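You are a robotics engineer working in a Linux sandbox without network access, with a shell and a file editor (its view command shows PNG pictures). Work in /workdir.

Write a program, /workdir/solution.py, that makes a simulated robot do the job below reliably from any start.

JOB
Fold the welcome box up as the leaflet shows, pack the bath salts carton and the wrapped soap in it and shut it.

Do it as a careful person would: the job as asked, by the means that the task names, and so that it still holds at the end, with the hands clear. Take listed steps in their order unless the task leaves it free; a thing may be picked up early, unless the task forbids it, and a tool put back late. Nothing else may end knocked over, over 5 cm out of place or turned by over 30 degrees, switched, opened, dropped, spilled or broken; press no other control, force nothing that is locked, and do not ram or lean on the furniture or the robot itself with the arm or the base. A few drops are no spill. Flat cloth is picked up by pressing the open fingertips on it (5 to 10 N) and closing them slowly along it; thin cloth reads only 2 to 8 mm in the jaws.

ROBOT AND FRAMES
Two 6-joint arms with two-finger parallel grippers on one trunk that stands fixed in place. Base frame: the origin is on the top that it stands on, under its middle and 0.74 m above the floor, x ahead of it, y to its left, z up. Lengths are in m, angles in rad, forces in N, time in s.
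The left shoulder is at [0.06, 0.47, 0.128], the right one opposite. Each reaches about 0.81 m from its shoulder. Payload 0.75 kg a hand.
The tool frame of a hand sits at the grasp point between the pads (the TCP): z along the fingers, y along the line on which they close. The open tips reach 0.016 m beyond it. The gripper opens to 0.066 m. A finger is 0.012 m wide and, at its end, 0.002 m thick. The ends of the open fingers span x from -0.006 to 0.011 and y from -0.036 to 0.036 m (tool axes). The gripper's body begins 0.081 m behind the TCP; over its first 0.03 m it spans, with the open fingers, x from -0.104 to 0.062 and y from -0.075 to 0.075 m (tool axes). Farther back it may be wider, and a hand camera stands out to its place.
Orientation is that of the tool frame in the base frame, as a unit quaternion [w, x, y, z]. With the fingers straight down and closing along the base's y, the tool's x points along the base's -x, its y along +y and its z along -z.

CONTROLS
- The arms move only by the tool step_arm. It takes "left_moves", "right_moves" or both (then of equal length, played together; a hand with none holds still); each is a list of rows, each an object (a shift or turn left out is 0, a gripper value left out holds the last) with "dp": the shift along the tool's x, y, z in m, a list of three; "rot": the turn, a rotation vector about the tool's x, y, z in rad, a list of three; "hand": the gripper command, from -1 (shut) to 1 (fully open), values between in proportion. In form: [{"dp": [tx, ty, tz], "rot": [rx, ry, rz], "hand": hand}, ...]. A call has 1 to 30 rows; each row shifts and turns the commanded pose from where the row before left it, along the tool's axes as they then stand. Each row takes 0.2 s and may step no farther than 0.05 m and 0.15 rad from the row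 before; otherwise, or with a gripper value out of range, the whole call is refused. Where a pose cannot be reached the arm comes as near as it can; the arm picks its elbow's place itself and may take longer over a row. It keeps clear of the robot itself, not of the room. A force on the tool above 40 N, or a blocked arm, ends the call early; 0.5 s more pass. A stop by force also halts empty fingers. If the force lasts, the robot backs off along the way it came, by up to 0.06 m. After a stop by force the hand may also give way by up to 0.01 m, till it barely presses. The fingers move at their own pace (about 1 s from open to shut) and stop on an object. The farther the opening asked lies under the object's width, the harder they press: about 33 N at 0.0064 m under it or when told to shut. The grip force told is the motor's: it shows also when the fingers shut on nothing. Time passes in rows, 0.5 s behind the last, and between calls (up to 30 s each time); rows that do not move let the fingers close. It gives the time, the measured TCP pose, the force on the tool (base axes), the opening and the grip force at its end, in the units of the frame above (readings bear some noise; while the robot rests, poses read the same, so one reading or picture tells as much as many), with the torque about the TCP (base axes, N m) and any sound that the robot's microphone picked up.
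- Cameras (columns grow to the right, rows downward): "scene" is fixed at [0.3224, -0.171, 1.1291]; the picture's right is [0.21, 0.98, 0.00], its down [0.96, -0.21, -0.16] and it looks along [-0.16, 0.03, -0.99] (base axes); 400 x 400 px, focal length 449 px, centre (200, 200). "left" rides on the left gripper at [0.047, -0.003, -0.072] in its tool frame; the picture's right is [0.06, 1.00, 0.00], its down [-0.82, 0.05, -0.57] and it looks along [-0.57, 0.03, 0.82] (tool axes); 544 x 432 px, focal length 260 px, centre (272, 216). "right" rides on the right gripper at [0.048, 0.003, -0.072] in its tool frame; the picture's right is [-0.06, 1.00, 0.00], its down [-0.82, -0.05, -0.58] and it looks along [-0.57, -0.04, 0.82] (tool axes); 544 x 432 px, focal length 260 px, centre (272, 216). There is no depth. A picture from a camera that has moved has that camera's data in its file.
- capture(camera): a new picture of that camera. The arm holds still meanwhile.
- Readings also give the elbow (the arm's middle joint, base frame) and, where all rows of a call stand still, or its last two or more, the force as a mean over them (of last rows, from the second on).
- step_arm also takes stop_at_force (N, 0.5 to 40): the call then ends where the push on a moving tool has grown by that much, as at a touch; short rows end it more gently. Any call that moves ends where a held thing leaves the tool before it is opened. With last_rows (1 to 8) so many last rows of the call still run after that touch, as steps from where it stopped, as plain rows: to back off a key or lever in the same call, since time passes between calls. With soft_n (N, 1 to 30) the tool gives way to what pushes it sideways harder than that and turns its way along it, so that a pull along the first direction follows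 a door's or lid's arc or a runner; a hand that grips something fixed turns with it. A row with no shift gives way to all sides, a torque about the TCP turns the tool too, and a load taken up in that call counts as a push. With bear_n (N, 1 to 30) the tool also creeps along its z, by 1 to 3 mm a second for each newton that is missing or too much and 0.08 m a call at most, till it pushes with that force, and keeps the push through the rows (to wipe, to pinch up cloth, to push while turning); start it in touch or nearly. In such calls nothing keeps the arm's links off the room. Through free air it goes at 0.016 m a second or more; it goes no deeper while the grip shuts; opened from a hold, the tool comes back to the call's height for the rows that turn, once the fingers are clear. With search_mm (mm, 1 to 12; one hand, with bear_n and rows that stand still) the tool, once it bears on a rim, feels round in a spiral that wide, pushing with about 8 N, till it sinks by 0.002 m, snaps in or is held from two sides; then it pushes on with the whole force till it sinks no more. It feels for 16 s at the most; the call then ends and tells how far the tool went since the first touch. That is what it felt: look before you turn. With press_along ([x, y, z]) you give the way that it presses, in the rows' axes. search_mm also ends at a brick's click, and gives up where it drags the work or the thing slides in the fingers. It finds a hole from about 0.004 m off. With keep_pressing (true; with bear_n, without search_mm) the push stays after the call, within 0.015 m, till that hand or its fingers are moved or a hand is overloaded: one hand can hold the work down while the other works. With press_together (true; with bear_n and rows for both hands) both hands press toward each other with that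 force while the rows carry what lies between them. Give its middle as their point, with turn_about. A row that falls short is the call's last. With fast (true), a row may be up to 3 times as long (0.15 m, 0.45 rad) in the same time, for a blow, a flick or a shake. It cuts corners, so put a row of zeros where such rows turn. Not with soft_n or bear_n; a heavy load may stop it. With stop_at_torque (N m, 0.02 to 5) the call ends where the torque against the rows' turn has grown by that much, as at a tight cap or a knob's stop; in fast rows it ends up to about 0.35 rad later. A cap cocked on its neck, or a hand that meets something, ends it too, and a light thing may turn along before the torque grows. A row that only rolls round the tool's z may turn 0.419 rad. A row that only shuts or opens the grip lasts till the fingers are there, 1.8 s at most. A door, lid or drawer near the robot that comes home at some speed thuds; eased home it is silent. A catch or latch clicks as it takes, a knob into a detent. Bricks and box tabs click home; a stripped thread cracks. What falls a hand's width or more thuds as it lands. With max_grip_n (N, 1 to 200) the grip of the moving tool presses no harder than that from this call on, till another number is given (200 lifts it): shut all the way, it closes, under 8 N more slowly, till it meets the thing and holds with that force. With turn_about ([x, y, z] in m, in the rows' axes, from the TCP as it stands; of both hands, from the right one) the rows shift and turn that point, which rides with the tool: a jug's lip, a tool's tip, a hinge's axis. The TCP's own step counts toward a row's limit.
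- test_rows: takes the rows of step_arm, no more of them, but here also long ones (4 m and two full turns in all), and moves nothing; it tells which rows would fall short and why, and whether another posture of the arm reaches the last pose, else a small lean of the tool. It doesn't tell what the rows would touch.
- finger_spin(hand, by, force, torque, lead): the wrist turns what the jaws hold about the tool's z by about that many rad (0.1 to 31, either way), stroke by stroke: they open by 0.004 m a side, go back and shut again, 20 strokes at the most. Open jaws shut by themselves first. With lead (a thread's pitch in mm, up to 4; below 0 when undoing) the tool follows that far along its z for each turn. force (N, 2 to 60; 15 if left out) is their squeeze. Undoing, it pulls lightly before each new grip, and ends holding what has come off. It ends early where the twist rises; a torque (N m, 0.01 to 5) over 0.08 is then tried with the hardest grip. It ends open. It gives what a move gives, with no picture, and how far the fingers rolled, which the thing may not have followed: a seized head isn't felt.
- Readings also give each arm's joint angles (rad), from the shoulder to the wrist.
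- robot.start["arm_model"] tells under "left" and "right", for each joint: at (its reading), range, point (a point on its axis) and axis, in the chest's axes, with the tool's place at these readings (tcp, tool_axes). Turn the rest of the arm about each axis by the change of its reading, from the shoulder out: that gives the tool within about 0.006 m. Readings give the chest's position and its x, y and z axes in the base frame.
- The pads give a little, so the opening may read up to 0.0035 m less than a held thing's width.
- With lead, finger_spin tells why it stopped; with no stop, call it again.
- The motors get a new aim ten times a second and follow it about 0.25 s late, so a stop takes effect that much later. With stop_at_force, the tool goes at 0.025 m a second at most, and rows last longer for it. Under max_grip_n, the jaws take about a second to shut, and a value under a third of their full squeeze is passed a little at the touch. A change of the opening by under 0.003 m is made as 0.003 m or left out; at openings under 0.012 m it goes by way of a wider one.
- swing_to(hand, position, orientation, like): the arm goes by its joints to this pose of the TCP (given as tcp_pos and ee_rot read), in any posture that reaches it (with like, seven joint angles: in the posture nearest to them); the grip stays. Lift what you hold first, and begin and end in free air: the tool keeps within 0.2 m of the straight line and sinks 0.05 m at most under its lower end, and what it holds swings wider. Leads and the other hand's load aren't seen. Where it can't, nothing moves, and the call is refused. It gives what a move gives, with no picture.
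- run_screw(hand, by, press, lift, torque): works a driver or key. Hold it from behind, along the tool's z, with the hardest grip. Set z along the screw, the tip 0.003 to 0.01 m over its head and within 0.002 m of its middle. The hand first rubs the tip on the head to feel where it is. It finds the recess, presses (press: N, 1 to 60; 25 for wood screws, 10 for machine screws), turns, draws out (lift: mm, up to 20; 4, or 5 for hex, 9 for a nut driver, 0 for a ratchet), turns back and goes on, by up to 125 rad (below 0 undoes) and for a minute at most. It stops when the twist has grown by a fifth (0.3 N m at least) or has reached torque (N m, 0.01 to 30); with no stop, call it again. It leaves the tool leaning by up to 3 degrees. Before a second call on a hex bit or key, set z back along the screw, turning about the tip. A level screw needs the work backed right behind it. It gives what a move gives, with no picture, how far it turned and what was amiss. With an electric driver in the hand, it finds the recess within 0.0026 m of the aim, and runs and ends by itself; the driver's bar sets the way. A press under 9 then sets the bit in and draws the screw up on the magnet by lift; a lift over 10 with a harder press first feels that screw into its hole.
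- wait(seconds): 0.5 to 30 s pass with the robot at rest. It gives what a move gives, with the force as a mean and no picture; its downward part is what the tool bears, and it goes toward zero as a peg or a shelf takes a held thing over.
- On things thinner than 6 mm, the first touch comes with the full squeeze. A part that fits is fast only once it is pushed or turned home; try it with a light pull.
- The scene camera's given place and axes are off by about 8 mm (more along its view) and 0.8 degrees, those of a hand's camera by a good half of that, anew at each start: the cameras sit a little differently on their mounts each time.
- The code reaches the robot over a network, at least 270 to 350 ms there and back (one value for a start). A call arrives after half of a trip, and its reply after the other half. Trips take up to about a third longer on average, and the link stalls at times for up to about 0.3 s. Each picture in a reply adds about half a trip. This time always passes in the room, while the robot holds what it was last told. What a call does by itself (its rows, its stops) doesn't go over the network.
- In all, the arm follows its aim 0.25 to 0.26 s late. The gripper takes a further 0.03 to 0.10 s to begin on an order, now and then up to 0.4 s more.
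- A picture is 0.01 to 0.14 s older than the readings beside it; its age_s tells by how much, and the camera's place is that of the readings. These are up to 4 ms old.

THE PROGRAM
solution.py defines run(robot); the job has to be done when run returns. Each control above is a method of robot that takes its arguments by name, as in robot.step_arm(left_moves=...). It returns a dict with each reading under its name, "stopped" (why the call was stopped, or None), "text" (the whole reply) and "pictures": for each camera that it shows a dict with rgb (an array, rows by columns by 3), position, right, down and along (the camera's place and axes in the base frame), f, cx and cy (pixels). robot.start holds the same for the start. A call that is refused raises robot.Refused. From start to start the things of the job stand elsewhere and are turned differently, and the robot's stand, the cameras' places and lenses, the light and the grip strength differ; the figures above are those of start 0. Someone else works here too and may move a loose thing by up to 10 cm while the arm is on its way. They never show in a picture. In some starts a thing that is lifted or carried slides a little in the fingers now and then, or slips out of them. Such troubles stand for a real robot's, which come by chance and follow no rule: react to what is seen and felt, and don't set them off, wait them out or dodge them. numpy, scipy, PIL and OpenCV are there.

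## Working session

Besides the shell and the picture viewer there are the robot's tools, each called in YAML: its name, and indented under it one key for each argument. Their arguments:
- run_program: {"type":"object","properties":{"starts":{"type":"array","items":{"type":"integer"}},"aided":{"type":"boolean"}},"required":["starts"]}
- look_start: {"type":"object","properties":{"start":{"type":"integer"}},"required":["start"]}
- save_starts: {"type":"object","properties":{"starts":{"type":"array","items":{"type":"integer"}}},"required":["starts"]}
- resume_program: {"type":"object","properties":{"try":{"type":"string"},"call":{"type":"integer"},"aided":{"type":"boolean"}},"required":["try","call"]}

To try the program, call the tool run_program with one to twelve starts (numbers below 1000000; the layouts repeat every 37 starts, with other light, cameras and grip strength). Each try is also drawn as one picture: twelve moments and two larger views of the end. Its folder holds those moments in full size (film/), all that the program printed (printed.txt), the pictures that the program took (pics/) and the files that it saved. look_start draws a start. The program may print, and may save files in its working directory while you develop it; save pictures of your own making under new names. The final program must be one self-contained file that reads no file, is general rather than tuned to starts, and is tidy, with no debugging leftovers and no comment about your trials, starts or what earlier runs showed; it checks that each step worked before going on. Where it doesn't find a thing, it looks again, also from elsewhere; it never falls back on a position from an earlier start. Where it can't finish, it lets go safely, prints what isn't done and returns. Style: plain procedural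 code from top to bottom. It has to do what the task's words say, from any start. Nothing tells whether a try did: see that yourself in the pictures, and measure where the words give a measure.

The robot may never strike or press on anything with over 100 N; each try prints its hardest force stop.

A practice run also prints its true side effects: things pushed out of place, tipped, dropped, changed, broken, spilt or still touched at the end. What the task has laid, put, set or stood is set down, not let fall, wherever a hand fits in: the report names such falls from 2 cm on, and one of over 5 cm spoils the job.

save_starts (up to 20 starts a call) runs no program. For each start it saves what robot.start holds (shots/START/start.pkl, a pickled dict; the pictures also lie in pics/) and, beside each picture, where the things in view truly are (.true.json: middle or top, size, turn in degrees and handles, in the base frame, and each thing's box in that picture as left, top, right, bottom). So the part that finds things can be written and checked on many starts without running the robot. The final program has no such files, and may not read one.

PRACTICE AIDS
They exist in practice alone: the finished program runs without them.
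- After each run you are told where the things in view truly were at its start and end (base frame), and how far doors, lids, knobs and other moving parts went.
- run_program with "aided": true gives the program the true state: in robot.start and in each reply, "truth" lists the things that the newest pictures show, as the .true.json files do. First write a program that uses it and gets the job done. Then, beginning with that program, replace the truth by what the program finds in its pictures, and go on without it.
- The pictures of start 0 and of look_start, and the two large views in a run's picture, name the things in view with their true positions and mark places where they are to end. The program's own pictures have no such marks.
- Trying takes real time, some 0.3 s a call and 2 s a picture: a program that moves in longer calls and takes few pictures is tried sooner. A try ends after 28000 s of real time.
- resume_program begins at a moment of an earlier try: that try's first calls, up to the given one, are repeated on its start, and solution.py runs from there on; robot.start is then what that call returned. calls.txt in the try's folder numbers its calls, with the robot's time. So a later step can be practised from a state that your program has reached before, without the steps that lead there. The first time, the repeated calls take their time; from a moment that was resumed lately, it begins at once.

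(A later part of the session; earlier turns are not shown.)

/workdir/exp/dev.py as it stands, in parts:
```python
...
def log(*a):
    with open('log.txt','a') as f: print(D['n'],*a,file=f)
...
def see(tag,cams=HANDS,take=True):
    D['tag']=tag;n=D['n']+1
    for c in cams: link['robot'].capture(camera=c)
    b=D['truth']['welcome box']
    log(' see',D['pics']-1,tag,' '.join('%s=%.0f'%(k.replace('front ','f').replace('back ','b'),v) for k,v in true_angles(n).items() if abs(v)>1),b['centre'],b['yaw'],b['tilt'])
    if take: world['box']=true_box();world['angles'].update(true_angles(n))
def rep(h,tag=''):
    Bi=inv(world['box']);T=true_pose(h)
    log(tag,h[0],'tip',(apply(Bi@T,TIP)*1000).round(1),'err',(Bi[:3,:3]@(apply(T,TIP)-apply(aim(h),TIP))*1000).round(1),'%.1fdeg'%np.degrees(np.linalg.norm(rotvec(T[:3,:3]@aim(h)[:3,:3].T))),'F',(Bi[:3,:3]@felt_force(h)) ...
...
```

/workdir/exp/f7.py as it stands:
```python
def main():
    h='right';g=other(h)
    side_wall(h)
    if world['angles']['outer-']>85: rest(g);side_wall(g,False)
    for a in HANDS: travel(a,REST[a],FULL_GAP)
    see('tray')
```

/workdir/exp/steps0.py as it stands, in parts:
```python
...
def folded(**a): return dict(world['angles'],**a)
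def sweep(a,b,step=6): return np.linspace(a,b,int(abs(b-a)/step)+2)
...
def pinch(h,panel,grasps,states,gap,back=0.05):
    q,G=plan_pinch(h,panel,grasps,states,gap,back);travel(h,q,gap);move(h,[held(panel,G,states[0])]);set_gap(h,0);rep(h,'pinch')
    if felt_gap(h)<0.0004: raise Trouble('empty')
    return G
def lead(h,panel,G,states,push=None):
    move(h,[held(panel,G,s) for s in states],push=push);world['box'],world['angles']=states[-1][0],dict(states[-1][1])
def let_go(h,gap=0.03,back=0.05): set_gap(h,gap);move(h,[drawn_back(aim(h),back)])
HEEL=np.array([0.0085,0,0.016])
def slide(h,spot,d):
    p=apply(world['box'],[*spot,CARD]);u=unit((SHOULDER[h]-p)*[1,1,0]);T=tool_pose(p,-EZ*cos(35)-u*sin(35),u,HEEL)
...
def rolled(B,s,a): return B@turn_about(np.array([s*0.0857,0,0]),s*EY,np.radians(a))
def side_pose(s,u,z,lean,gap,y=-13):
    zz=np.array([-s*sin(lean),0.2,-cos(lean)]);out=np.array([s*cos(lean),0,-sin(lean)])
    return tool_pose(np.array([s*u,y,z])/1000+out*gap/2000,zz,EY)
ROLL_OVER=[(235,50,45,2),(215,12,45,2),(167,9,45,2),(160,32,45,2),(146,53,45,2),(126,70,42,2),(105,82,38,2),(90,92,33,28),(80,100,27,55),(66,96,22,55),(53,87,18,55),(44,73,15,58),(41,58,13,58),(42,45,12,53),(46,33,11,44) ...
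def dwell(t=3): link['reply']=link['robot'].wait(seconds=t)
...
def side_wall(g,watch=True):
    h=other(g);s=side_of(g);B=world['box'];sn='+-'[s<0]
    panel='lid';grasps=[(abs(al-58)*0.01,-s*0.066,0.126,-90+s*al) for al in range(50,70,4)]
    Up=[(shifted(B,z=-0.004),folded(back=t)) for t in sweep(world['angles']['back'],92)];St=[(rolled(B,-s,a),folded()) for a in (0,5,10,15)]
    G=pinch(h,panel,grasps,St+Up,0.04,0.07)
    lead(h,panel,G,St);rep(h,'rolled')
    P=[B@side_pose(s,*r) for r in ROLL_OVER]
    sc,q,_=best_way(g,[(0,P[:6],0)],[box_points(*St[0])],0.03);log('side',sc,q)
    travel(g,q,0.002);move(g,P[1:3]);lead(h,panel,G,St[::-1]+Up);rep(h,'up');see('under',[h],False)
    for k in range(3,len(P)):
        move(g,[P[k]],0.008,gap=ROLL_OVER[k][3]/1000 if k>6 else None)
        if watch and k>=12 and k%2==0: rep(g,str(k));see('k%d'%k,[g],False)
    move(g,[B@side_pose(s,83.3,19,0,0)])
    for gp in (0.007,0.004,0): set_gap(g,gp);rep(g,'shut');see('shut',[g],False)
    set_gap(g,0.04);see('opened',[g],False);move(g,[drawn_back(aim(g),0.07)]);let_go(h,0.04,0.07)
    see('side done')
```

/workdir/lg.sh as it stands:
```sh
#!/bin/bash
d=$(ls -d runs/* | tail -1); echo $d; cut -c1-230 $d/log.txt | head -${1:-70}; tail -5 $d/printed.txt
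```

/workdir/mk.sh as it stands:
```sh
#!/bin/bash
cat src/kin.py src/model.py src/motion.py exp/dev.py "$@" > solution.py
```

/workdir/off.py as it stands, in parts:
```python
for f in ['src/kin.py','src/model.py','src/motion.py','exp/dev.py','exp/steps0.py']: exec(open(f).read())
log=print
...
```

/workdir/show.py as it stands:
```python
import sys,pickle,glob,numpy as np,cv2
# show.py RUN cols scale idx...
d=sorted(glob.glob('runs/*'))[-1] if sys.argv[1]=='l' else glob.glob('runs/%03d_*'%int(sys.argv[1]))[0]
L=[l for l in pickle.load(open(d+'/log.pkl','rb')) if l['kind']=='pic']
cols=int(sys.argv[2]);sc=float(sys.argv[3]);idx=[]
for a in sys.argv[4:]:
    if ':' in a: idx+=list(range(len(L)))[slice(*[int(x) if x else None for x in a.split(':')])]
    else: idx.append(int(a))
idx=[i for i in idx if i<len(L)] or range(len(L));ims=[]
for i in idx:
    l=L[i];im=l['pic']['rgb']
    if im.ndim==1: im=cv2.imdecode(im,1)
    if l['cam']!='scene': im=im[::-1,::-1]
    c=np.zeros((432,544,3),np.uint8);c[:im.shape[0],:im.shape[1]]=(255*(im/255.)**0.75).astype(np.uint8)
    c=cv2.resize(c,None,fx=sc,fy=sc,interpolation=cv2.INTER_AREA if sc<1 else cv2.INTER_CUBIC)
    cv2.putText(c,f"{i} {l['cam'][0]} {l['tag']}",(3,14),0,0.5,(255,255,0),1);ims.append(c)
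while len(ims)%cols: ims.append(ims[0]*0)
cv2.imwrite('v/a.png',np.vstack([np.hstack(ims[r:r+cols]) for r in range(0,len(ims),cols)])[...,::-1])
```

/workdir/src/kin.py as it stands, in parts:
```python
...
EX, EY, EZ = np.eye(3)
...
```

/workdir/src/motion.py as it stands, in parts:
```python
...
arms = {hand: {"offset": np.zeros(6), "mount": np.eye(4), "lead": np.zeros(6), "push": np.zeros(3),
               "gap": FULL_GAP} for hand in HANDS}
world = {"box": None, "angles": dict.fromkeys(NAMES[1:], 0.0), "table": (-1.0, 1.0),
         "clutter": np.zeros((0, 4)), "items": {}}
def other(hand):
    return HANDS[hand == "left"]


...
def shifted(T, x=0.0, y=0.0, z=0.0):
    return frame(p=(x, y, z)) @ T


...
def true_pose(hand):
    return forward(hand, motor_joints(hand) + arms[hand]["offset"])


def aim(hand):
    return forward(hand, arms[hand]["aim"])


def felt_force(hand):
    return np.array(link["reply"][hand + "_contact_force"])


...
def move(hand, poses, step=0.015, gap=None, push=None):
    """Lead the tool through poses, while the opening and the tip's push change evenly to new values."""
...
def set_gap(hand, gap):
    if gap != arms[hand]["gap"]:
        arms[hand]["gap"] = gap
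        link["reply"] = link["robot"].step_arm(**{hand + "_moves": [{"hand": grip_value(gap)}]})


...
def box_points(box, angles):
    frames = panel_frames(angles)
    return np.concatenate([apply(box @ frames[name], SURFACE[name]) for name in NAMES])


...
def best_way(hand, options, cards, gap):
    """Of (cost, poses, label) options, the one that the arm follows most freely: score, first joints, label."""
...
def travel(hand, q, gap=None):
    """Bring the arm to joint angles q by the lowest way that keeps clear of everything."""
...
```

resume_program:
  try: "039_start12"
  call: 176
  aided: true

```text
start 12: the program ran to its end; ended at 344 s after 40 calls; force stops 0; side effects: hk gift lid is still touched; hk gift right dust is still touched; hk gift left side is still touched; hk gift left inner is still touched; picture: runs/042_start12/film.png
truly, at the start (base frame, m): welcome box middle [0.215, 0.034, 0.001], turned 98.0 degrees; bath salts carton middle [0.115, -0.314, 0.009], turned -32.0 degrees; welcome box inside top [0.212, 0.034, 0.002], turned 98.0 degrees; wrapped soap middle [0.015, -0.176, 0.009], turned -127.0 degrees; welcome box left inner wall middle [0.24, -0.14, 0.001], turned to 0.0 degrees (shut 90.0, open 0.0); welcome box left wall top middle [0.236, -0.11, 0.001], turned to 0.0 degrees (shut 90.0, open 0.0); welcome box left outer wall middle [0.231, -0.079, 0.001], turned to -0.0 degrees (shut 90.0, open 0.0); welcome box right inner wall middle [0.191, 0.208, 0.001], turned to 0.0 degrees (shut 90.0, open 0.0); welcome box left front ear middle [0.313, -0.061, 0.001], turned to -0.0 degrees (shut 90.0, open 0.0); welcome box right front ear middle [0.283, 0.153, 0.001], turned to -0.0 degrees (shut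 90.0, open 0.0); welcome box left back ear middle [0.148, -0.084, 0.001], turned to 0.0 degrees (shut 90.0, open 0.0); welcome box right wall top middle [0.195, 0.178, 0.001], turned to 0.0 degrees (shut 90.0, open 0.0)
truly, at the end (base frame, m): welcome box middle [0.29, 0.003, 0.002], turned 93.0 degrees; bath salts carton middle [0.115, -0.314, 0.009], turned -32.0 degrees; welcome box inside top [0.286, 0.003, 0.003], turned 93.0 degrees; wrapped soap middle [0.015, -0.176, 0.009], turned -127.0 degrees; welcome box left inner wall middle [0.293, -0.075, 0.036], turned to 116.6 degrees (shut 90.0, open 0.0); welcome box left outer wall middle [0.294, -0.083, 0.032], turned to 89.8 degrees (shut 90.0, open 0.0); welcome box left wall top middle [0.294, -0.08, 0.062], turned to 55.4 degrees (shut 90.0, open 0.0); welcome box left back ear middle [0.258, -0.082, 0.034], turned to 89.6 degrees (shut 90.0, open 0.0); welcome box left front ear middle [0.327, -0.079, 0.033], turned to 89.5 degrees (shut 90.0, open 0.0); welcome box right lid wing middle [0.229, 0.1, 0.113], turned to 7.4 degrees (shut 90.0, open 0.0); welcome box right back ear middle [0.249, 0.088, 0.031], turned to 83.1 degrees (shut 90.0, open 0.0); welcome box lid middle [0.231, 0.002, 0.113], turned to 15.5 degrees (shut 90.0, open 0.0); welcome box back wall middle [0.229, 0.0, 0.031], turned to 81.0 degrees (shut 90.0, open 0.0); welcome box front wall middle [0.348, 0.006, 0.03], turned to 85.2 degrees (shut 90.0, open 0.0); welcome box right outer wall middle [0.284, 0.117, 0.001], turned to 0.9 degrees (shut 90.0, open 0.0); welcome box right front ear middle [0.319, 0.091, 0.03], turned to 82.7 degrees (shut 90.0, open 0.0)
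truly, parts that move: welcome box left inner wall turns from 90 (shut) to 0 (open) degrees: 0 at the start, 0 to 116.6 on the way, 116.6 at the end; welcome box left wall top turns from 90 (shut) to 0 (open) degrees: 0 at the start, -0.2 to 64.3 on the way, 55.4 at the end; welcome box left outer wall turns from 90 (shut) to 0 (open) degrees: -0 at the start, -0 to 91.2 on the way, 89.8 at the end; welcome box right inner wall turns from 90 (shut) to 0 (open) degrees: 0 at the start, 0 to 0.3 on the way, 0.3 at the end; welcome box left front ear turns from 90 (shut) to 0 (open) degrees: -0 at the start, -0 to 101.1 on the way, 89.5 at the end; welcome box right front ear turns from 90 (shut) to 0 (open) degrees: -0 at the start, -0 to 83.1 on the way, 82.7 at the end; welcome box left back ear turns from 90 (shut) to 0 (open) degrees: 0 at the start, 0 to 98.3 on the way, 89.6 at the end; welcome box right wall top turns from 90 (shut) to 0 (open) degrees: 0 at the start, 0 to 0 on the way, 0 at the end
```

```bash
cd /workdir; ./lg.sh
```

```text
runs/042_start12
5  see 2 start front=90 back=64 lid=6 fear+=83 bear+=83 wing+=12 fear-=83 bear-=87 [0.271, 0.002, 0.001] 92.0 0
5 plan left lid 0.61 (0.066, 0.126, -148, 1) [-1.211 -0.267  2.683  0.303 -0.336  0.175]
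15 pinch l tip [65.4 85.3 63.9] err [-0.6 -0.2 -0.3] 0.3deg F [1. 0. 0.] gap 0.9 30.0
16 rolled l tip [64.6 86.5 64.4] err [-1.4  1.   0.2] 0.4deg F [-1.  0.  2.] gap 0.9 30.6
16 side 0.9857023796452264 [ 0.306  0.113  2.285  0.991  1.038 -0.473]
20 up l tip [64.5 51.5 73.6] err [-1.5 -0.7  2.9] 0.7deg F [2. 1. 3.] gap 0.9 30.4
21  see 3 under back=88 lid=9 fear+=83 bear+=83 wing+=8 fear-=83 bear-=87 outer-=22 rim-=9 inner-=9 [0.28, 0.002, 0.002] 94.0 0
26   FORCE right [0.9, -15.0, -0.5]
31 12 r tip [-69.  -14.5  56.4] err [ 0.3 -1.5  1. ] 0.3deg F [-3.  2.  2.] gap 58.0 0.0
32  see 4 k12 front=85 back=79 lid=18 bear+=83 wing+=8 outer+=2 fear-=100 bear-=98 wing-=-4 outer-=91 rim-=64 inner-=36 [0.292, 0.003, 0.004] 94.0 2
34 14 r tip [-66.  -13.7  33.2] err [ 1.6 -0.7  0.4] 0.3deg F [-3.  3.  1.] gap 44.4 0.3
35  see 5 k14 front=85 back=79 lid=17 bear+=83 wing+=8 outer+=2 fear-=89 bear-=89 wing-=-4 outer-=88 rim-=60 inner-=73 [0.291, 0.002, 0.004] 93.0 2
37   ! ['stopped in row 1 (right hand): the held thing left the tool; the commanded pose is now the measured one']
37 ;main()
                                          ~~~~^^
  File "solution.py", line 657, in main
    side_wall(h)
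    ~~~~~~~~~^^^
  File "solution.py", line 649, in side_wall
    move(g,[P[k]],0.008,gap=ROLL_OVER[k][3]/1000 if k>6 else None)
    ~~~~^^^^^^^^^^^^^^^^^^^^^^^^^^^^^^^^^^^^^^^^^^^^^^^^^^^^^^^^^^
  File "solution.py", line 341, in move
    raise Trouble(reason)
<run_path>.Trouble: stopped in row 1 (right hand): the held thing left the tool; the commanded pose is now the measured one

40  see 8 abort front=85 back=81 lid=16 fear+=83 bear+=83 wing+=7 fear-=90 bear-=90 wing-=-4 outer-=90 rim-=55 inner-=116 [0.29, 0.003, 0.002] 93.0 1
```

```bash
cd /workdir
python3 - <<'E'
s=open('exp/steps0.py').read()
s=s.replace("Up=[(shifted(B,z=-0.004),folded(back=t)) for t in sweep(world['angles']['back'],92)]","Up=[(shifted(B,z=-0.006),folded(back=t,lid=min(world['angles']['lid'],76-t))) for t in sweep(world['angles']['back'],101)]")
s=s.replace("rep(h,'up');see('under',[h],False)","rep(h,'up');see('stop',[h],False);lag=(true_pose(h)-aim(h))[:3,3]@B[:3,1];move(h,[shifted(aim(h),*B[:3,1]*(lag+0.002))]);rep(h,'eased');see('under',[h],False)")
s=s.replace("        move(g,[P[k]],0.008,gap=ROLL_OVER[k][3]/1000 if k>6 else None)\n","""        for n in range(3):
            try: move(g,[P[k]],0.008,gap=ROLL_OVER[k][3]/1000 if k>6 else None);break
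            except Trouble as e:
                if 'left the tool' not in str(e): raise
""")
open('exp/steps0.py','w').write(s)
E
./mk.sh exp/steps0.py exp/f7.py
```

```text
(no output)
```

resume_program:
  try: "039_start12"
  call: 176
  aided: true

```text
start 12: the program ran to its end; ended at 383 s after 64 calls; force stops 0; side effects: none; picture: runs/043_start12/film.png
truly, at the start (base frame, m): welcome box middle [0.215, 0.034, 0.001], turned 98.0 degrees; bath salts carton middle [0.115, -0.314, 0.009], turned -32.0 degrees; welcome box inside top [0.212, 0.034, 0.002], turned 98.0 degrees; wrapped soap middle [0.015, -0.176, 0.009], turned -127.0 degrees; welcome box left inner wall middle [0.24, -0.14, 0.001], turned to 0.0 degrees (shut 90.0, open 0.0); welcome box left wall top middle [0.236, -0.11, 0.001], turned to 0.0 degrees (shut 90.0, open 0.0); welcome box left outer wall middle [0.231, -0.079, 0.001], turned to -0.0 degrees (shut 90.0, open 0.0); welcome box right inner wall middle [0.191, 0.208, 0.001], turned to 0.0 degrees (shut 90.0, open 0.0); welcome box left front ear middle [0.313, -0.061, 0.001], turned to -0.0 degrees (shut 90.0, open 0.0); welcome box right front ear middle [0.283, 0.153, 0.001], turned to -0.0 degrees (shut 90.0, open 0.0); welcome box left back ear middle [0.148, -0.084, 0.001], turned to 0.0 degrees (shut 90.0, open 0.0); welcome box right wall top middle [0.195, 0.178, 0.001], turned to 0.0 degrees (shut 90.0, open 0.0)
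truly, at the end (base frame, m): welcome box middle [0.296, 0.003, 0.001], turned 92.0 degrees; bath salts carton middle [0.115, -0.314, 0.009], turned -32.0 degrees; welcome box inside top [0.292, 0.003, 0.002], turned 92.0 degrees; wrapped soap middle [0.015, -0.176, 0.009], turned -127.0 degrees; welcome box right lid wing middle [0.206, 0.098, 0.11], turned to 9.7 degrees (shut 90.0, open 0.0); welcome box left lid wing middle [0.21, -0.099, 0.109], turned to -0.4 degrees (shut 90.0, open 0.0); welcome box right inner wall middle [0.29, 0.179, 0.002], turned to 0.2 degrees (shut 90.0, open 0.0); welcome box left wall top middle [0.301, -0.118, 0.048], turned to 20.6 degrees (shut 90.0, open 0.0); welcome box left inner wall middle [0.3, -0.098, 0.069], turned to 65.3 degrees (shut 90.0, open 0.0); welcome box right wall top middle [0.291, 0.148, 0.002], turned to 0.5 degrees (shut 90.0, open 0.0); welcome box right back ear middle [0.251, 0.088, 0.035], turned to 83.1 degrees (shut 90.0, open 0.0); welcome box left outer wall middle [0.3, -0.1, 0.024], turned to 52.1 degrees (shut 90.0, open 0.0); welcome box right outer wall middle [0.292, 0.117, 0.001], turned to 0.5 degrees (shut 90.0, open 0.0); welcome box left back ear middle [0.258, -0.083, 0.035], turned to 87.0 degrees (shut 90.0, open 0.0); welcome box right front ear middle [0.327, 0.091, 0.03], turned to 83.0 degrees (shut 90.0, open 0.0); welcome box left front ear middle [0.333, -0.082, 0.03], turned to 83.9 degrees (shut 90.0, open 0.0)
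truly, parts that move: welcome box left inner wall turns from 90 (shut) to 0 (open) degrees: 0 at the start, 0 to 110 on the way, 65.3 at the end; welcome box left wall top turns from 90 (shut) to 0 (open) degrees: 0 at the start, -0.2 to 42.7 on the way, 20.6 at the end; welcome box left outer wall turns from 90 (shut) to 0 (open) degrees: -0 at the start, -0 to 92.4 on the way, 52.1 at the end; welcome box right inner wall turns from 90 (shut) to 0 (open) degrees: 0 at the start, 0 to 0.3 on the way, 0.2 at the end; welcome box left front ear turns from 90 (shut) to 0 (open) degrees: -0 at the start, -0 to 114.9 on the way, 83.9 at the end; welcome box right front ear turns from 90 (shut) to 0 (open) degrees: -0 at the start, -0 to 83.1 on the way, 83 at the end; welcome box left back ear turns from 90 (shut) to 0 (open) degrees: 0 at the start, 0 to 97.9 on the way, 87 at the end; welcome box right wall top turns from 90 (shut) to 0 (open) degrees: 0 at the start, 0 to 0.5 on the way, 0.5 at the end
```

```bash
cd /workdir; ./lg.sh
```

```text
runs/043_start12
5  see 2 start front=90 back=64 lid=6 fear+=83 bear+=83 wing+=12 fear-=83 bear-=87 [0.271, 0.002, 0.001] 92.0 0
5 plan left lid 0.61 (0.066, 0.126, -148, 1) [-1.211 -0.267  2.683  0.303 -0.336  0.175]
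15 pinch l tip [65.4 85.3 63.9] err [-0.6 -0.2 -0.3] 0.3deg F [1. 0. 0.] gap 0.9 30.0
16 rolled l tip [64.3 86.6 64.4] err [-1.7  1.1  0.2] 0.6deg F [-1.  1.  2.] gap 0.9 30.6
16 side 0.9857023796452264 [ 0.306  0.113  2.285  0.991  1.038 -0.473]
20 up l tip [63.8 52.4 72. ] err [-2.2  4.1  2.7] 0.8deg F [3. 4. 5.] gap 0.9 30.1
21  see 3 stop back=74 lid=6 fear+=83 bear+=83 wing+=7 fear-=83 bear-=87 outer-=21 rim-=10 inner-=9 [0.299, 0.001, 0.005] 92.0 4
22 eased l tip [64.6 54.2 71.2] err [-1.4 -0.1  1.8] 0.6deg F [-3. -2. -0.] gap 0.9 30.8
23  see 4 under back=72 lid=8 fear+=83 bear+=83 wing+=7 fear-=83 bear-=87 outer-=21 rim-=9 inner-=8 [0.3, 0.003, 0.006] 92.0 5
33 12 r tip [-70.  -15.6  58.8] err [-0.7 -2.6  1.3] 0.4deg F [-4.  3.  2.] gap 58.0 0.1
34  see 5 k12 front=85 back=67 lid=8 bear+=83 wing+=7 fear-=106 bear-=97 outer-=92 rim-=32 inner-=63 [0.301, 0.005, 0.001] 93.0 0
36   FORCE right [-3.4, -4.3, 14.2]
36 14 r tip [-62.6 -15.8  47.2] err [ 5.  -2.8 12.4] 2.1deg F [-4.  4. 14.] gap 43.9 0.9
37  see 6 k14 front=85 back=67 lid=8 bear+=83 wing+=7 fear-=115 bear-=95 outer-=92 rim-=14 inner-=98 [0.3, 0.005, 0.001] 93.0 0
38   FORCE right [-1.8, -2.3, 17.9]
39   FORCE right [0.7, 5.0, 16.3]
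39 16 r tip [-64.1 -15.9  47.5] err [17.9 -2.9 20.8] 4.5deg F [ 5. -1. 16.] gap 40.3 23.6
40  see 7 k16 front=85 back=67 lid=8 bear+=83 wing+=7 fear-=106 bear-=90 outer-=90 rim-=9 inner-=108 [0.3, 0.005, 0.001] 92.0 0
41   FORCE right [0.2, 6.3, 16.4]
42   FORCE right [0.6, 4.5, 18.9]
42 shut r tip [-66.5 -14.1  46.8] err [16.8 -1.1 21.8] 4.1deg F [ 4. -1. 19.] gap 36.3 29.4
43  see 8 shut front=85 back=68 lid=7 bear+=83 wing+=7 fear-=91 bear-=90 outer-=90 rim-=13 inner-=108 [0.299, 0.004, 0.001] 92.0 0
44   FORCE right [-0.7, 3.5, 20.2]
44 shut r tip [-67.5 -13.8  46.4] err [15.8 -0.8 21.4] 4.0deg F [ 4.  1. 20.] gap 34.3 29.9
45  see 9 shut front=85 back=69 lid=6 bear+=83 wing+=6 fear-=90 bear-=90 outer-=90 rim-=14 inner-=110 [0.299, 0.004, 0.001] 92.0 0
46   FORCE right [0.1, 2.2, 20.8]
46 shut r tip [-68.  -13.8  46.4] err [15.3 -0.8 21.4] 3.8deg F [ 2. -0. 21.] gap 33.6 29.6
47  see 10 shut front=85 back=70 lid=5 bear+=83 wing+=6 fear-=90 bear-=90 outer-=90 rim-=15 inner-=110 [0.299, 0.004, 0.001] 92.0 0
48   FORCE right [-1.0, 0.7, 20.0]
49  see 11 opened front=85 back=70 lid=5 bear+=83 wing+=6 fear-=90 bear-=90 outer-=90 rim-=17 inner-=106 [0.299, 0.004, 0.001] 92.0 0
54  see 13 side done front=85 back=70 lid=5 bear+=83 wing+=10 fear-=84 bear-=87 outer-=52 rim-=21 inner-=65 [0.296, 0.003, 0.001] 92.0 0
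64  see 15 tray fear+=83 bear+=83 wing+=10 fear-=84 bear-=87 outer-=52 rim-=21 inner-=65 [0.296, 0.003, 0.001] 92.0 0
```

```bash
cd /workdir
python3 - <<'E'
s=open('exp/steps0.py').read()
a=s.index("    panel='lid';grasps=");b=s.index("    for k in range(3,len(P)):")
s=s[:a]+'''    panel='back ear'+'+-'[s>0];grasps=[(abs(al-40)*0.01,-s*0.115,0.085,-90+s*al) for al in range(30,50,5)];a0=world['angles']
    Up=[(B,folded(**{'back':t,panel:np.interp(t,[a0['back'],92],[a0[panel],90])})) for t in sweep(a0['back'],91.5)];St=[(rolled(B,-s,a),Up[-1][1]) for a in (0,5,10,15)]
    G=pinch(h,panel,grasps,Up+St,0.035)
    lead(h,panel,G,Up);bear(h,7);rep(h,'up');see('up',[h])
    if world['angles']['lid']>-8:
        Ls=[(B,folded(lid=t)) for t in sweep(world['angles']['lid'],-35)]
        Gt=pinch(g,'tuck',[(abs(al-40)*0.01,s*0.04,0.255,-90-s*al) for al in range(20,80,10)],Ls,0.05)
        lead(g,'tuck',Gt,Ls);dwell(2);lead(g,'tuck',Gt,Ls[-4:-3]);let_go(g);see('lid back',[g])
    St=[(b,folded()) for b,a in St]
    lead(h,panel,G,St);rep(h,'rolled')
    P=[B@side_pose(s,*r) for r in ROLL_OVER]
    sc,q,_=best_way(g,[(0,P[:6],0)],[box_points(*St[0])],0.03);log('side',sc,q)
    travel(g,q,0.002);move(g,P[1:3]);lead(h,panel,G,St[::-1]);rep(h,'unrolled');see('under',[h],False)
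'''+s[b:]+'''def bear(h,force):
    free=felt_force(h)[2];move(h,[aim(h)],push=-force*EZ)
    for _ in range(3):
        missing=force-(felt_force(h)[2]-free)
        if missing<1.5: break
        move(h,[aim(h)],push=arms[h]['push']-0.7*missing*EZ)
'''
s=s.replace("def let_go(h,gap=0.03,back=0.05): set_gap(h,gap);","def let_go(h,gap=0.03,back=0.05):\n    if arms[h]['push'].any(): move(h,[aim(h)],push=np.zeros(3))\n    set_gap(h,gap);")
open('exp/steps0.py','w').write(s)
E
./mk.sh exp/steps0.py exp/f7.py
```

```text
(no output)
```

resume_program:
  try: "039_start12"
  call: 176
  aided: true

```text
start 12: the program ran to its end; ended at 392 s after 73 calls; force stops 0; side effects: none; picture: runs/044_start12/film.png
truly, at the start (base frame, m): welcome box middle [0.215, 0.034, 0.001], turned 98.0 degrees; bath salts carton middle [0.115, -0.314, 0.009], turned -32.0 degrees; welcome box inside top [0.212, 0.034, 0.002], turned 98.0 degrees; wrapped soap middle [0.015, -0.176, 0.009], turned -127.0 degrees; welcome box left inner wall middle [0.24, -0.14, 0.001], turned to 0.0 degrees (shut 90.0, open 0.0); welcome box left wall top middle [0.236, -0.11, 0.001], turned to 0.0 degrees (shut 90.0, open 0.0); welcome box left outer wall middle [0.231, -0.079, 0.001], turned to -0.0 degrees (shut 90.0, open 0.0); welcome box right inner wall middle [0.191, 0.208, 0.001], turned to 0.0 degrees (shut 90.0, open 0.0); welcome box left front ear middle [0.313, -0.061, 0.001], turned to -0.0 degrees (shut 90.0, open 0.0); welcome box right front ear middle [0.283, 0.153, 0.001], turned to -0.0 degrees (shut 90.0, open 0.0); welcome box left back ear middle [0.148, -0.084, 0.001], turned to 0.0 degrees (shut 90.0, open 0.0); welcome box right wall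 top middle [0.195, 0.178, 0.001], turned to 0.0 degrees (shut 90.0, open 0.0)
truly, at the end (base frame, m): welcome box middle [0.272, -0.001, 0.001], turned 93.0 degrees; bath salts carton middle [0.115, -0.314, 0.009], turned -32.0 degrees; welcome box inside top [0.268, -0.001, 0.002], turned 93.0 degrees; wrapped soap middle [0.015, -0.176, 0.009], turned -127.0 degrees; welcome box right inner wall middle [0.264, 0.174, 0.007], turned to -0.0 degrees (shut 90.0, open 0.0); welcome box left lid wing middle [0.169, -0.104, 0.101], turned to -0.4 degrees (shut 90.0, open 0.0); welcome box left wall top middle [0.277, -0.122, 0.048], turned to 45.4 degrees (shut 90.0, open 0.0); welcome box right lid wing middle [0.164, 0.093, 0.104], turned to 11.7 degrees (shut 90.0, open 0.0); welcome box right wall top middle [0.266, 0.144, 0.005], turned to 0.4 degrees (shut 90.0, open 0.0); welcome box left inner wall middle [0.276, -0.096, 0.061], turned to 61.6 degrees (shut 90.0, open 0.0); welcome box left outer wall middle [0.277, -0.105, 0.023], turned to 51.4 degrees (shut 90.0, open 0.0); welcome box left back ear middle [0.234, -0.087, 0.035], turned to 87.0 degrees (shut 90.0, open 0.0); welcome box right outer wall middle [0.267, 0.113, 0.003], turned to 3.6 degrees (shut 90.0, open 0.0); welcome box right back ear middle [0.227, 0.083, 0.034], turned to 83.5 degrees (shut 90.0, open 0.0); welcome box right front ear middle [0.3, 0.087, 0.028], turned to 83.3 degrees (shut 90.0, open 0.0); welcome box left front ear middle [0.308, -0.084, 0.028], turned to 86.6 degrees (shut 90.0, open 0.0)
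truly, parts that move: welcome box left inner wall turns from 90 (shut) to 0 (open) degrees: 0 at the start, 0 to 107.2 on the way, 61.6 at the end; welcome box left wall top turns from 90 (shut) to 0 (open) degrees: 0 at the start, -0.2 to 80 on the way, 45.4 at the end; welcome box left outer wall turns from 90 (shut) to 0 (open) degrees: -0 at the start, -0 to 90.4 on the way, 51.4 at the end; welcome box right inner wall turns from 90 (shut) to 0 (open) degrees: 0 at the start, 0 to 0 on the way, -0 at the end; welcome box left front ear turns from 90 (shut) to 0 (open) degrees: -0 at the start, -0 to 90 on the way, 86.6 at the end; welcome box right front ear turns from 90 (shut) to 0 (open) degrees: -0 at the start, -0 to 85.5 on the way, 83.3 at the end; welcome box left back ear turns from 90 (shut) to 0 (open) degrees: 0 at the start, 0 to 90 on the way, 87 at the end; welcome box right wall top turns from 90 (shut) to 0 (open) degrees: 0 at the start, 0 to 0.4 on the way, 0.4 at the end
```

```bash
cd /workdir; ./lg.sh
```

```text
runs/044_start12
5  see 2 start front=90 back=64 lid=6 fear+=83 bear+=83 wing+=12 fear-=83 bear-=87 [0.271, 0.002, 0.001] 92.0 0
5 plan left back ear+ 0.95 (0.115, 0.085, -130, -1) [-0.998  0.299  1.61  -0.253  1.299 -1.056]
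12 pinch l tip [86.8 41.1 40.6] err [-0.2  0.6 -0.1] 0.1deg F [-1. -1.  4.] gap 0.9 30.3
14 up l tip [83.1 23.8 28.7] err [-0.3  0.2 -0.2] 0.3deg F [ 4.  3. 11.] gap 0.9 30.0
15  see 3 up front=90 back=90 lid=6 fear+=84 bear+=88 wing+=12 fear-=83 bear-=87 [0.271, -0.002, 0.001] 91.0 0
15 plan right tuck 0.4 (-0.04, 0.255, -50, -1) [ 0.918 -0.091  1.76   0.585  1.029 -0.841]
19 pinch r tip [-36.8  39.6 197.3] err [-0.1  0.3 -1.6] 0.3deg F [ 0. -2.  4.] gap 0.9 30.5
25  see 4 lid back front=90 back=90 lid=-17 fear+=84 bear+=89 wing+=12 bear-=87 [0.272, -0.003, 0.001] 92.0 0
26 rolled l tip [82.8 25.  28.9] err [-1.3  0.8 -0.8] 0.5deg F [-6. -3.  5.] gap 0.9 29.4
26 side 0.9786051968778272 [ 0.306  0.113  2.285  0.991  1.038 -0.473]
32 unrolled l tip [84.6 23.  28. ] err [ 0.5 -1.2 -1.6] 0.3deg F [ 2.  1. 10.] gap 0.9 30.4
33  see 5 under back=91 fear+=84 bear+=87 wing+=12 outer+=4 fear-=83 bear-=87 outer-=23 rim-=8 inner-=8 [0.272, -0.002, 0.003] 91.0 1
43 12 r tip [-70.  -14.2  52.2] err [-0.7 -1.2  0.7] 0.3deg F [-3.  3.  1.] gap 58.0 0.1
44  see 6 k12 front=89 fear+=84 bear+=87 wing+=12 outer+=4 fear-=90 bear-=90 outer-=90 rim-=71 inner-=22 [0.272, -0.001, 0.001] 91.0 0
46 14 r tip [-68.7 -14.9  29.9] err [-1.1 -1.9  1.1] 0.4deg F [-3.  3.  2.] gap 44.2 0.9
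47  see 7 k14 front=89 fear+=84 bear+=87 wing+=12 outer+=4 fear-=90 bear-=90 outer-=90 rim-=73 inner-=53 [0.272, -0.001, 0.001] 91.0 0
49 16 r tip [-83.  -15.3  20.7] err [-1.  -2.3  0. ] 0.5deg F [-4.  2.  1.] gap 12.0 1.2
50  see 8 k16 front=89 back=91 fear+=85 bear+=88 wing+=12 outer+=4 fear-=90 bear-=90 outer-=89 rim-=80 inner-=92 [0.273, 0.0, 0.001] 92.0 0
52   ! ['stopped in row 1 (right hand): the held thing left the tool; the commanded pose is now the measured one']
52 shut r tip [-83.9 -13.6  20. ] err [-0.6 -0.6  1. ] 0.5deg F [ 0.  0. -0.] gap 11.3 0.2
53  see 9 shut front=89 back=91 fear+=85 bear+=89 wing+=12 outer+=4 fear-=90 bear-=90 outer-=90 rim-=72 inner-=107 [0.274, 0.0, 0.001] 93.0 0
54 shut r tip [-85.  -14.8  20. ] err [-1.7 -1.8  1. ] 0.6deg F [-0.  1.  1.] gap 6.0 9.0
55  see 10 shut front=89 back=91 fear+=86 bear+=89 wing+=12 outer+=4 fear-=90 bear-=90 outer-=90 rim-=74 inner-=106 [0.274, 0.0, 0.001] 93.0 0
56 shut r tip [-85.  -14.8  20. ] err [-1.7 -1.8  1. ] 0.5deg F [ 1. -1.  3.] gap 5.3 29.7
57  see 11 shut front=89 back=91 fear+=86 bear+=89 wing+=12 outer+=4 fear-=90 bear-=90 outer-=90 rim-=74 inner-=106 [0.274, 0.0, 0.001] 93.0 0
59  see 12 opened front=89 back=91 fear+=86 bear+=89 wing+=12 outer+=4 fear-=89 bear-=90 outer-=88 rim-=66 inner-=91 [0.274, 0.0, 0.001] 93.0 0
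65  see 14 side done front=89 fear+=83 bear+=84 wing+=12 outer+=4 fear-=87 bear-=87 outer-=51 rim-=45 inner-=62 [0.272, -0.001, 0.001] 93.0 0
73  see 16 tray fear+=83 bear+=84 wing+=12 outer+=4 fear-=87 bear-=87 outer-=51 rim-=45 inner-=62 [0.272, -0.001, 0.001] 93.0 0
```

```bash
cd /workdir && python3 show.py l 2 1.2 7 8 11 12
```

```text
(no output)
```

View /workdir/v/a.png

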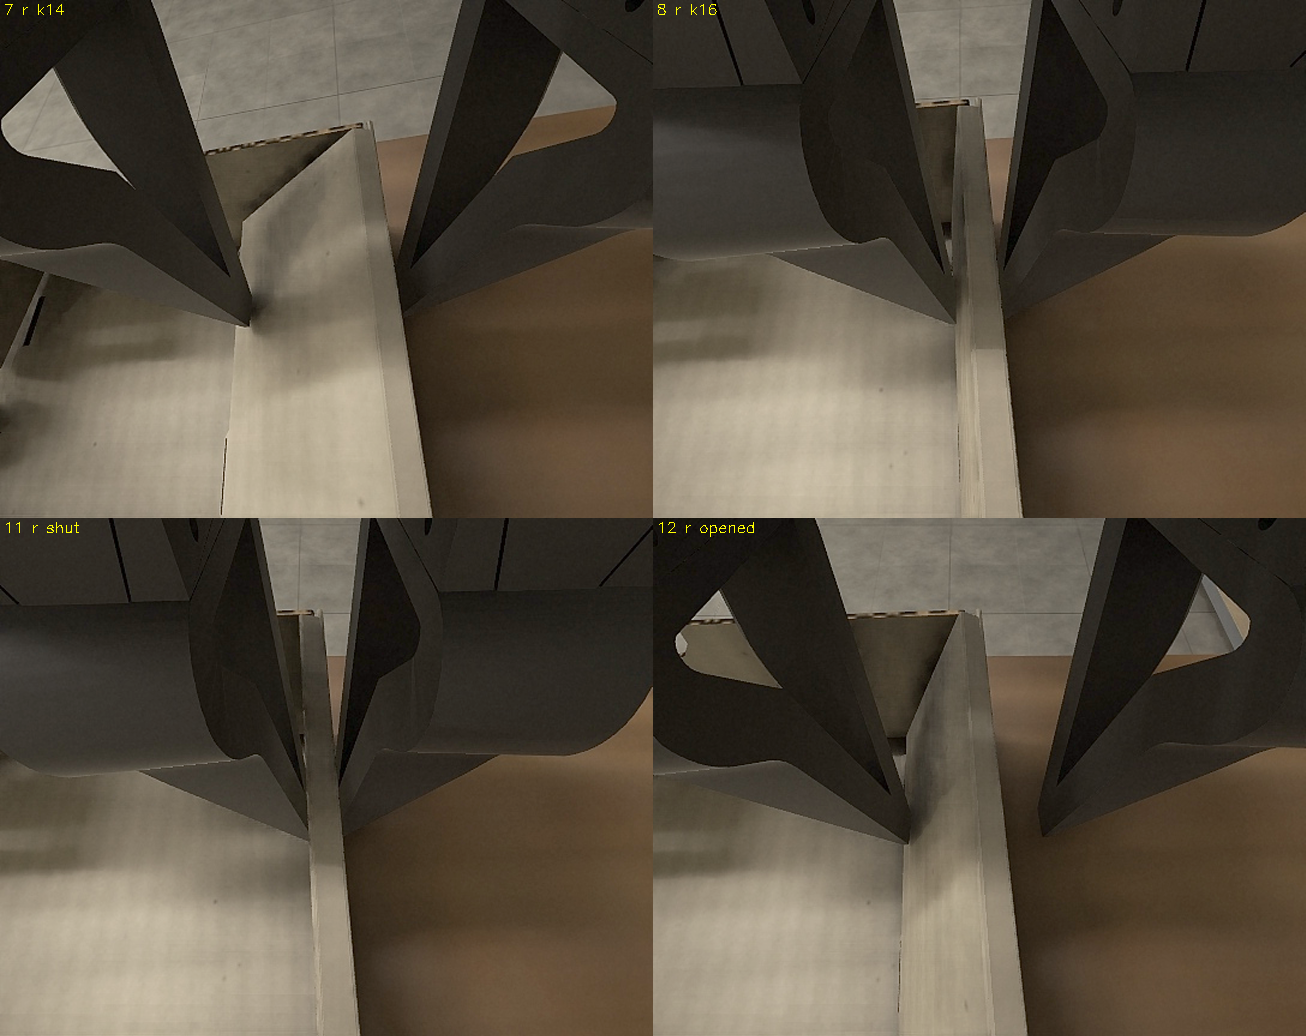

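```bash
cd /workdir
cat > exp/f8.py <<'E'
def main():
    g='right';h=other(g);s=-1;B=world['box']
    bear(h,5);set_gap(g,0.0045);T=aim(g)
    for dz in (3,6,9,13):
        move(g,[shifted(T,z=-dz/1000)],0.002);rep(g,'down');see('down',[g],False)
    move(g,[true_pose(g)]);set_gap(g,0.04);see('opened',[g],False)
E
./mk.sh exp/steps0.py exp/f8.py
```

```text
(no output)
```

resume_program:
  try: "044_start12"
  call: 229
  aided: true

```text
start 12: the program ran to its end; ended at 384 s after 18 calls; force stops 0; side effects: hk gift right front ear is still touched; hk gift right back ear is still touched; picture: runs/045_start12/film.png
truly, at the start (base frame, m): welcome box middle [0.215, 0.034, 0.001], turned 98.0 degrees; bath salts carton middle [0.115, -0.314, 0.009], turned -32.0 degrees; welcome box inside top [0.212, 0.034, 0.002], turned 98.0 degrees; wrapped soap middle [0.015, -0.176, 0.009], turned -127.0 degrees; welcome box left inner wall middle [0.24, -0.14, 0.001], turned to 0.0 degrees (shut 90.0, open 0.0); welcome box left wall top middle [0.236, -0.11, 0.001], turned to 0.0 degrees (shut 90.0, open 0.0); welcome box left outer wall middle [0.231, -0.079, 0.001], turned to -0.0 degrees (shut 90.0, open 0.0); welcome box right inner wall middle [0.191, 0.208, 0.001], turned to 0.0 degrees (shut 90.0, open 0.0); welcome box left front ear middle [0.313, -0.061, 0.001], turned to -0.0 degrees (shut 90.0, open 0.0); welcome box right front ear middle [0.283, 0.153, 0.001], turned to -0.0 degrees (shut 90.0, open 0.0); welcome box left back ear middle [0.148, -0.084, 0.001], turned to 0.0 degrees (shut 90.0, open 0.0); welcome box right wall top middle [0.195, 0.178, 0.001], turned to 0.0 degrees (shut 90.0, open 0.0)
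truly, at the end (base frame, m): welcome box middle [0.274, 0.0, 0.001], turned 93.0 degrees; bath salts carton middle [0.115, -0.314, 0.009], turned -32.0 degrees; welcome box inside top [0.27, 0.0, 0.002], turned 93.0 degrees; wrapped soap middle [0.015, -0.176, 0.009], turned -127.0 degrees; welcome box left outer wall middle [0.278, -0.085, 0.03], turned to 89.6 degrees (shut 90.0, open 0.0); welcome box left inner wall middle [0.278, -0.08, 0.031], turned to 102.7 degrees (shut 90.0, open 0.0); welcome box right back ear middle [0.24, 0.083, 0.027], turned to 88.6 degrees (shut 90.0, open 0.0); welcome box left wall top middle [0.278, -0.083, 0.059], turned to 76.5 degrees (shut 90.0, open 0.0); welcome box right front ear middle [0.302, 0.087, 0.028], turned to 85.4 degrees (shut 90.0, open 0.0); welcome box right outer wall middle [0.269, 0.115, 0.003], turned to 3.8 degrees (shut 90.0, open 0.0); welcome box right wall top middle [0.268, 0.145, 0.005], turned to 0.4 degrees (shut 90.0, open 0.0); welcome box front wall middle [0.331, 0.003, 0.029], turned to 89.0 degrees (shut 90.0, open 0.0); welcome box right lid wing middle [0.204, 0.096, 0.114], turned to 11.7 degrees (shut 90.0, open 0.0); welcome box back wall middle [0.219, -0.002, 0.03], turned to 91.2 degrees (shut 90.0, open 0.0); welcome box right inner wall middle [0.266, 0.176, 0.007], turned to -0.0 degrees (shut 90.0, open 0.0); welcome box left lid wing middle [0.209, -0.101, 0.113], turned to -0.4 degrees (shut 90.0, open 0.0)
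truly, parts that move: welcome box left inner wall turns from 90 (shut) to 0 (open) degrees: 0 at the start, 0 to 107.4 on the way, 102.7 at the end; welcome box left wall top turns from 90 (shut) to 0 (open) degrees: 0 at the start, -0.2 to 80 on the way, 76.5 at the end; welcome box left outer wall turns from 90 (shut) to 0 (open) degrees: -0 at the start, -0 to 90.4 on the way, 89.6 at the end; welcome box right inner wall turns from 90 (shut) to 0 (open) degrees: 0 at the start, 0 to 0 on the way, -0 at the end; welcome box left front ear turns from 90 (shut) to 0 (open) degrees: -0 at the start, -0 to 90 on the way, 89.5 at the end; welcome box right front ear turns from 90 (shut) to 0 (open) degrees: -0 at the start, -0 to 85.6 on the way, 85.4 at the end; welcome box left back ear turns from 90 (shut) to 0 (open) degrees: 0 at the start, 0 to 90 on the way, 89.6 at the end; welcome box right wall top turns from 90 (shut) to 0 (open) degrees: 0 at the start, 0 to 0.4 on the way, 0.4 at the end
```

```bash
cd /workdir; ./lg.sh
```

```text
runs/045_start12
5  see 2 start front=89 back=91 fear+=86 bear+=89 wing+=12 outer+=4 fear-=90 outer-=90 rim-=73 inner-=107 [0.274, 0.0, 0.001] 93.0 0
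8 down r tip [-83.  -10.6  19. ] err [-0.3 -0.4  1.9] 0.6deg F [-0. -1. 10.] gap 6.2 7.6
9  see 3 down front=89 back=91 fear+=85 bear+=89 wing+=12 outer+=4 outer-=90 rim-=75 inner-=106 [0.274, 0.0, 0.001] 93.0 0
10 down r tip [-83.  -10.7  18.5] err [-0.2 -0.5  4.4] 0.7deg F [-2.  1. 10.] gap 6.0 6.9
11  see 4 down front=89 back=91 fear+=85 bear+=89 wing+=12 outer+=4 outer-=90 rim-=76 inner-=105 [0.274, 0.0, 0.001] 93.0 0
12 down r tip [-82.8 -10.9  17.1] err [-0.  -0.8  6.1] 0.8deg F [-3.  1. 11.] gap 6.2 7.2
13  see 5 down front=89 back=91 fear+=86 bear+=89 wing+=12 outer+=4 outer-=90 rim-=76 inner-=104 [0.274, 0.0, 0.001] 93.0 0
14 down r tip [-82.8 -11.5  13.3] err [-0.1 -1.4  6.3] 0.7deg F [-4.  1. 11.] gap 6.2 7.5
15  see 6 down front=89 back=91 fear+=86 bear+=89 wing+=12 outer+=4 outer-=90 rim-=77 inner-=104 [0.274, 0.0, 0.001] 93.0 0
18  see 7 opened front=89 back=91 fear+=85 bear+=89 wing+=12 outer+=4 outer-=90 rim-=76 inner-=103 [0.274, 0.0, 0.001] 93.0 0
```

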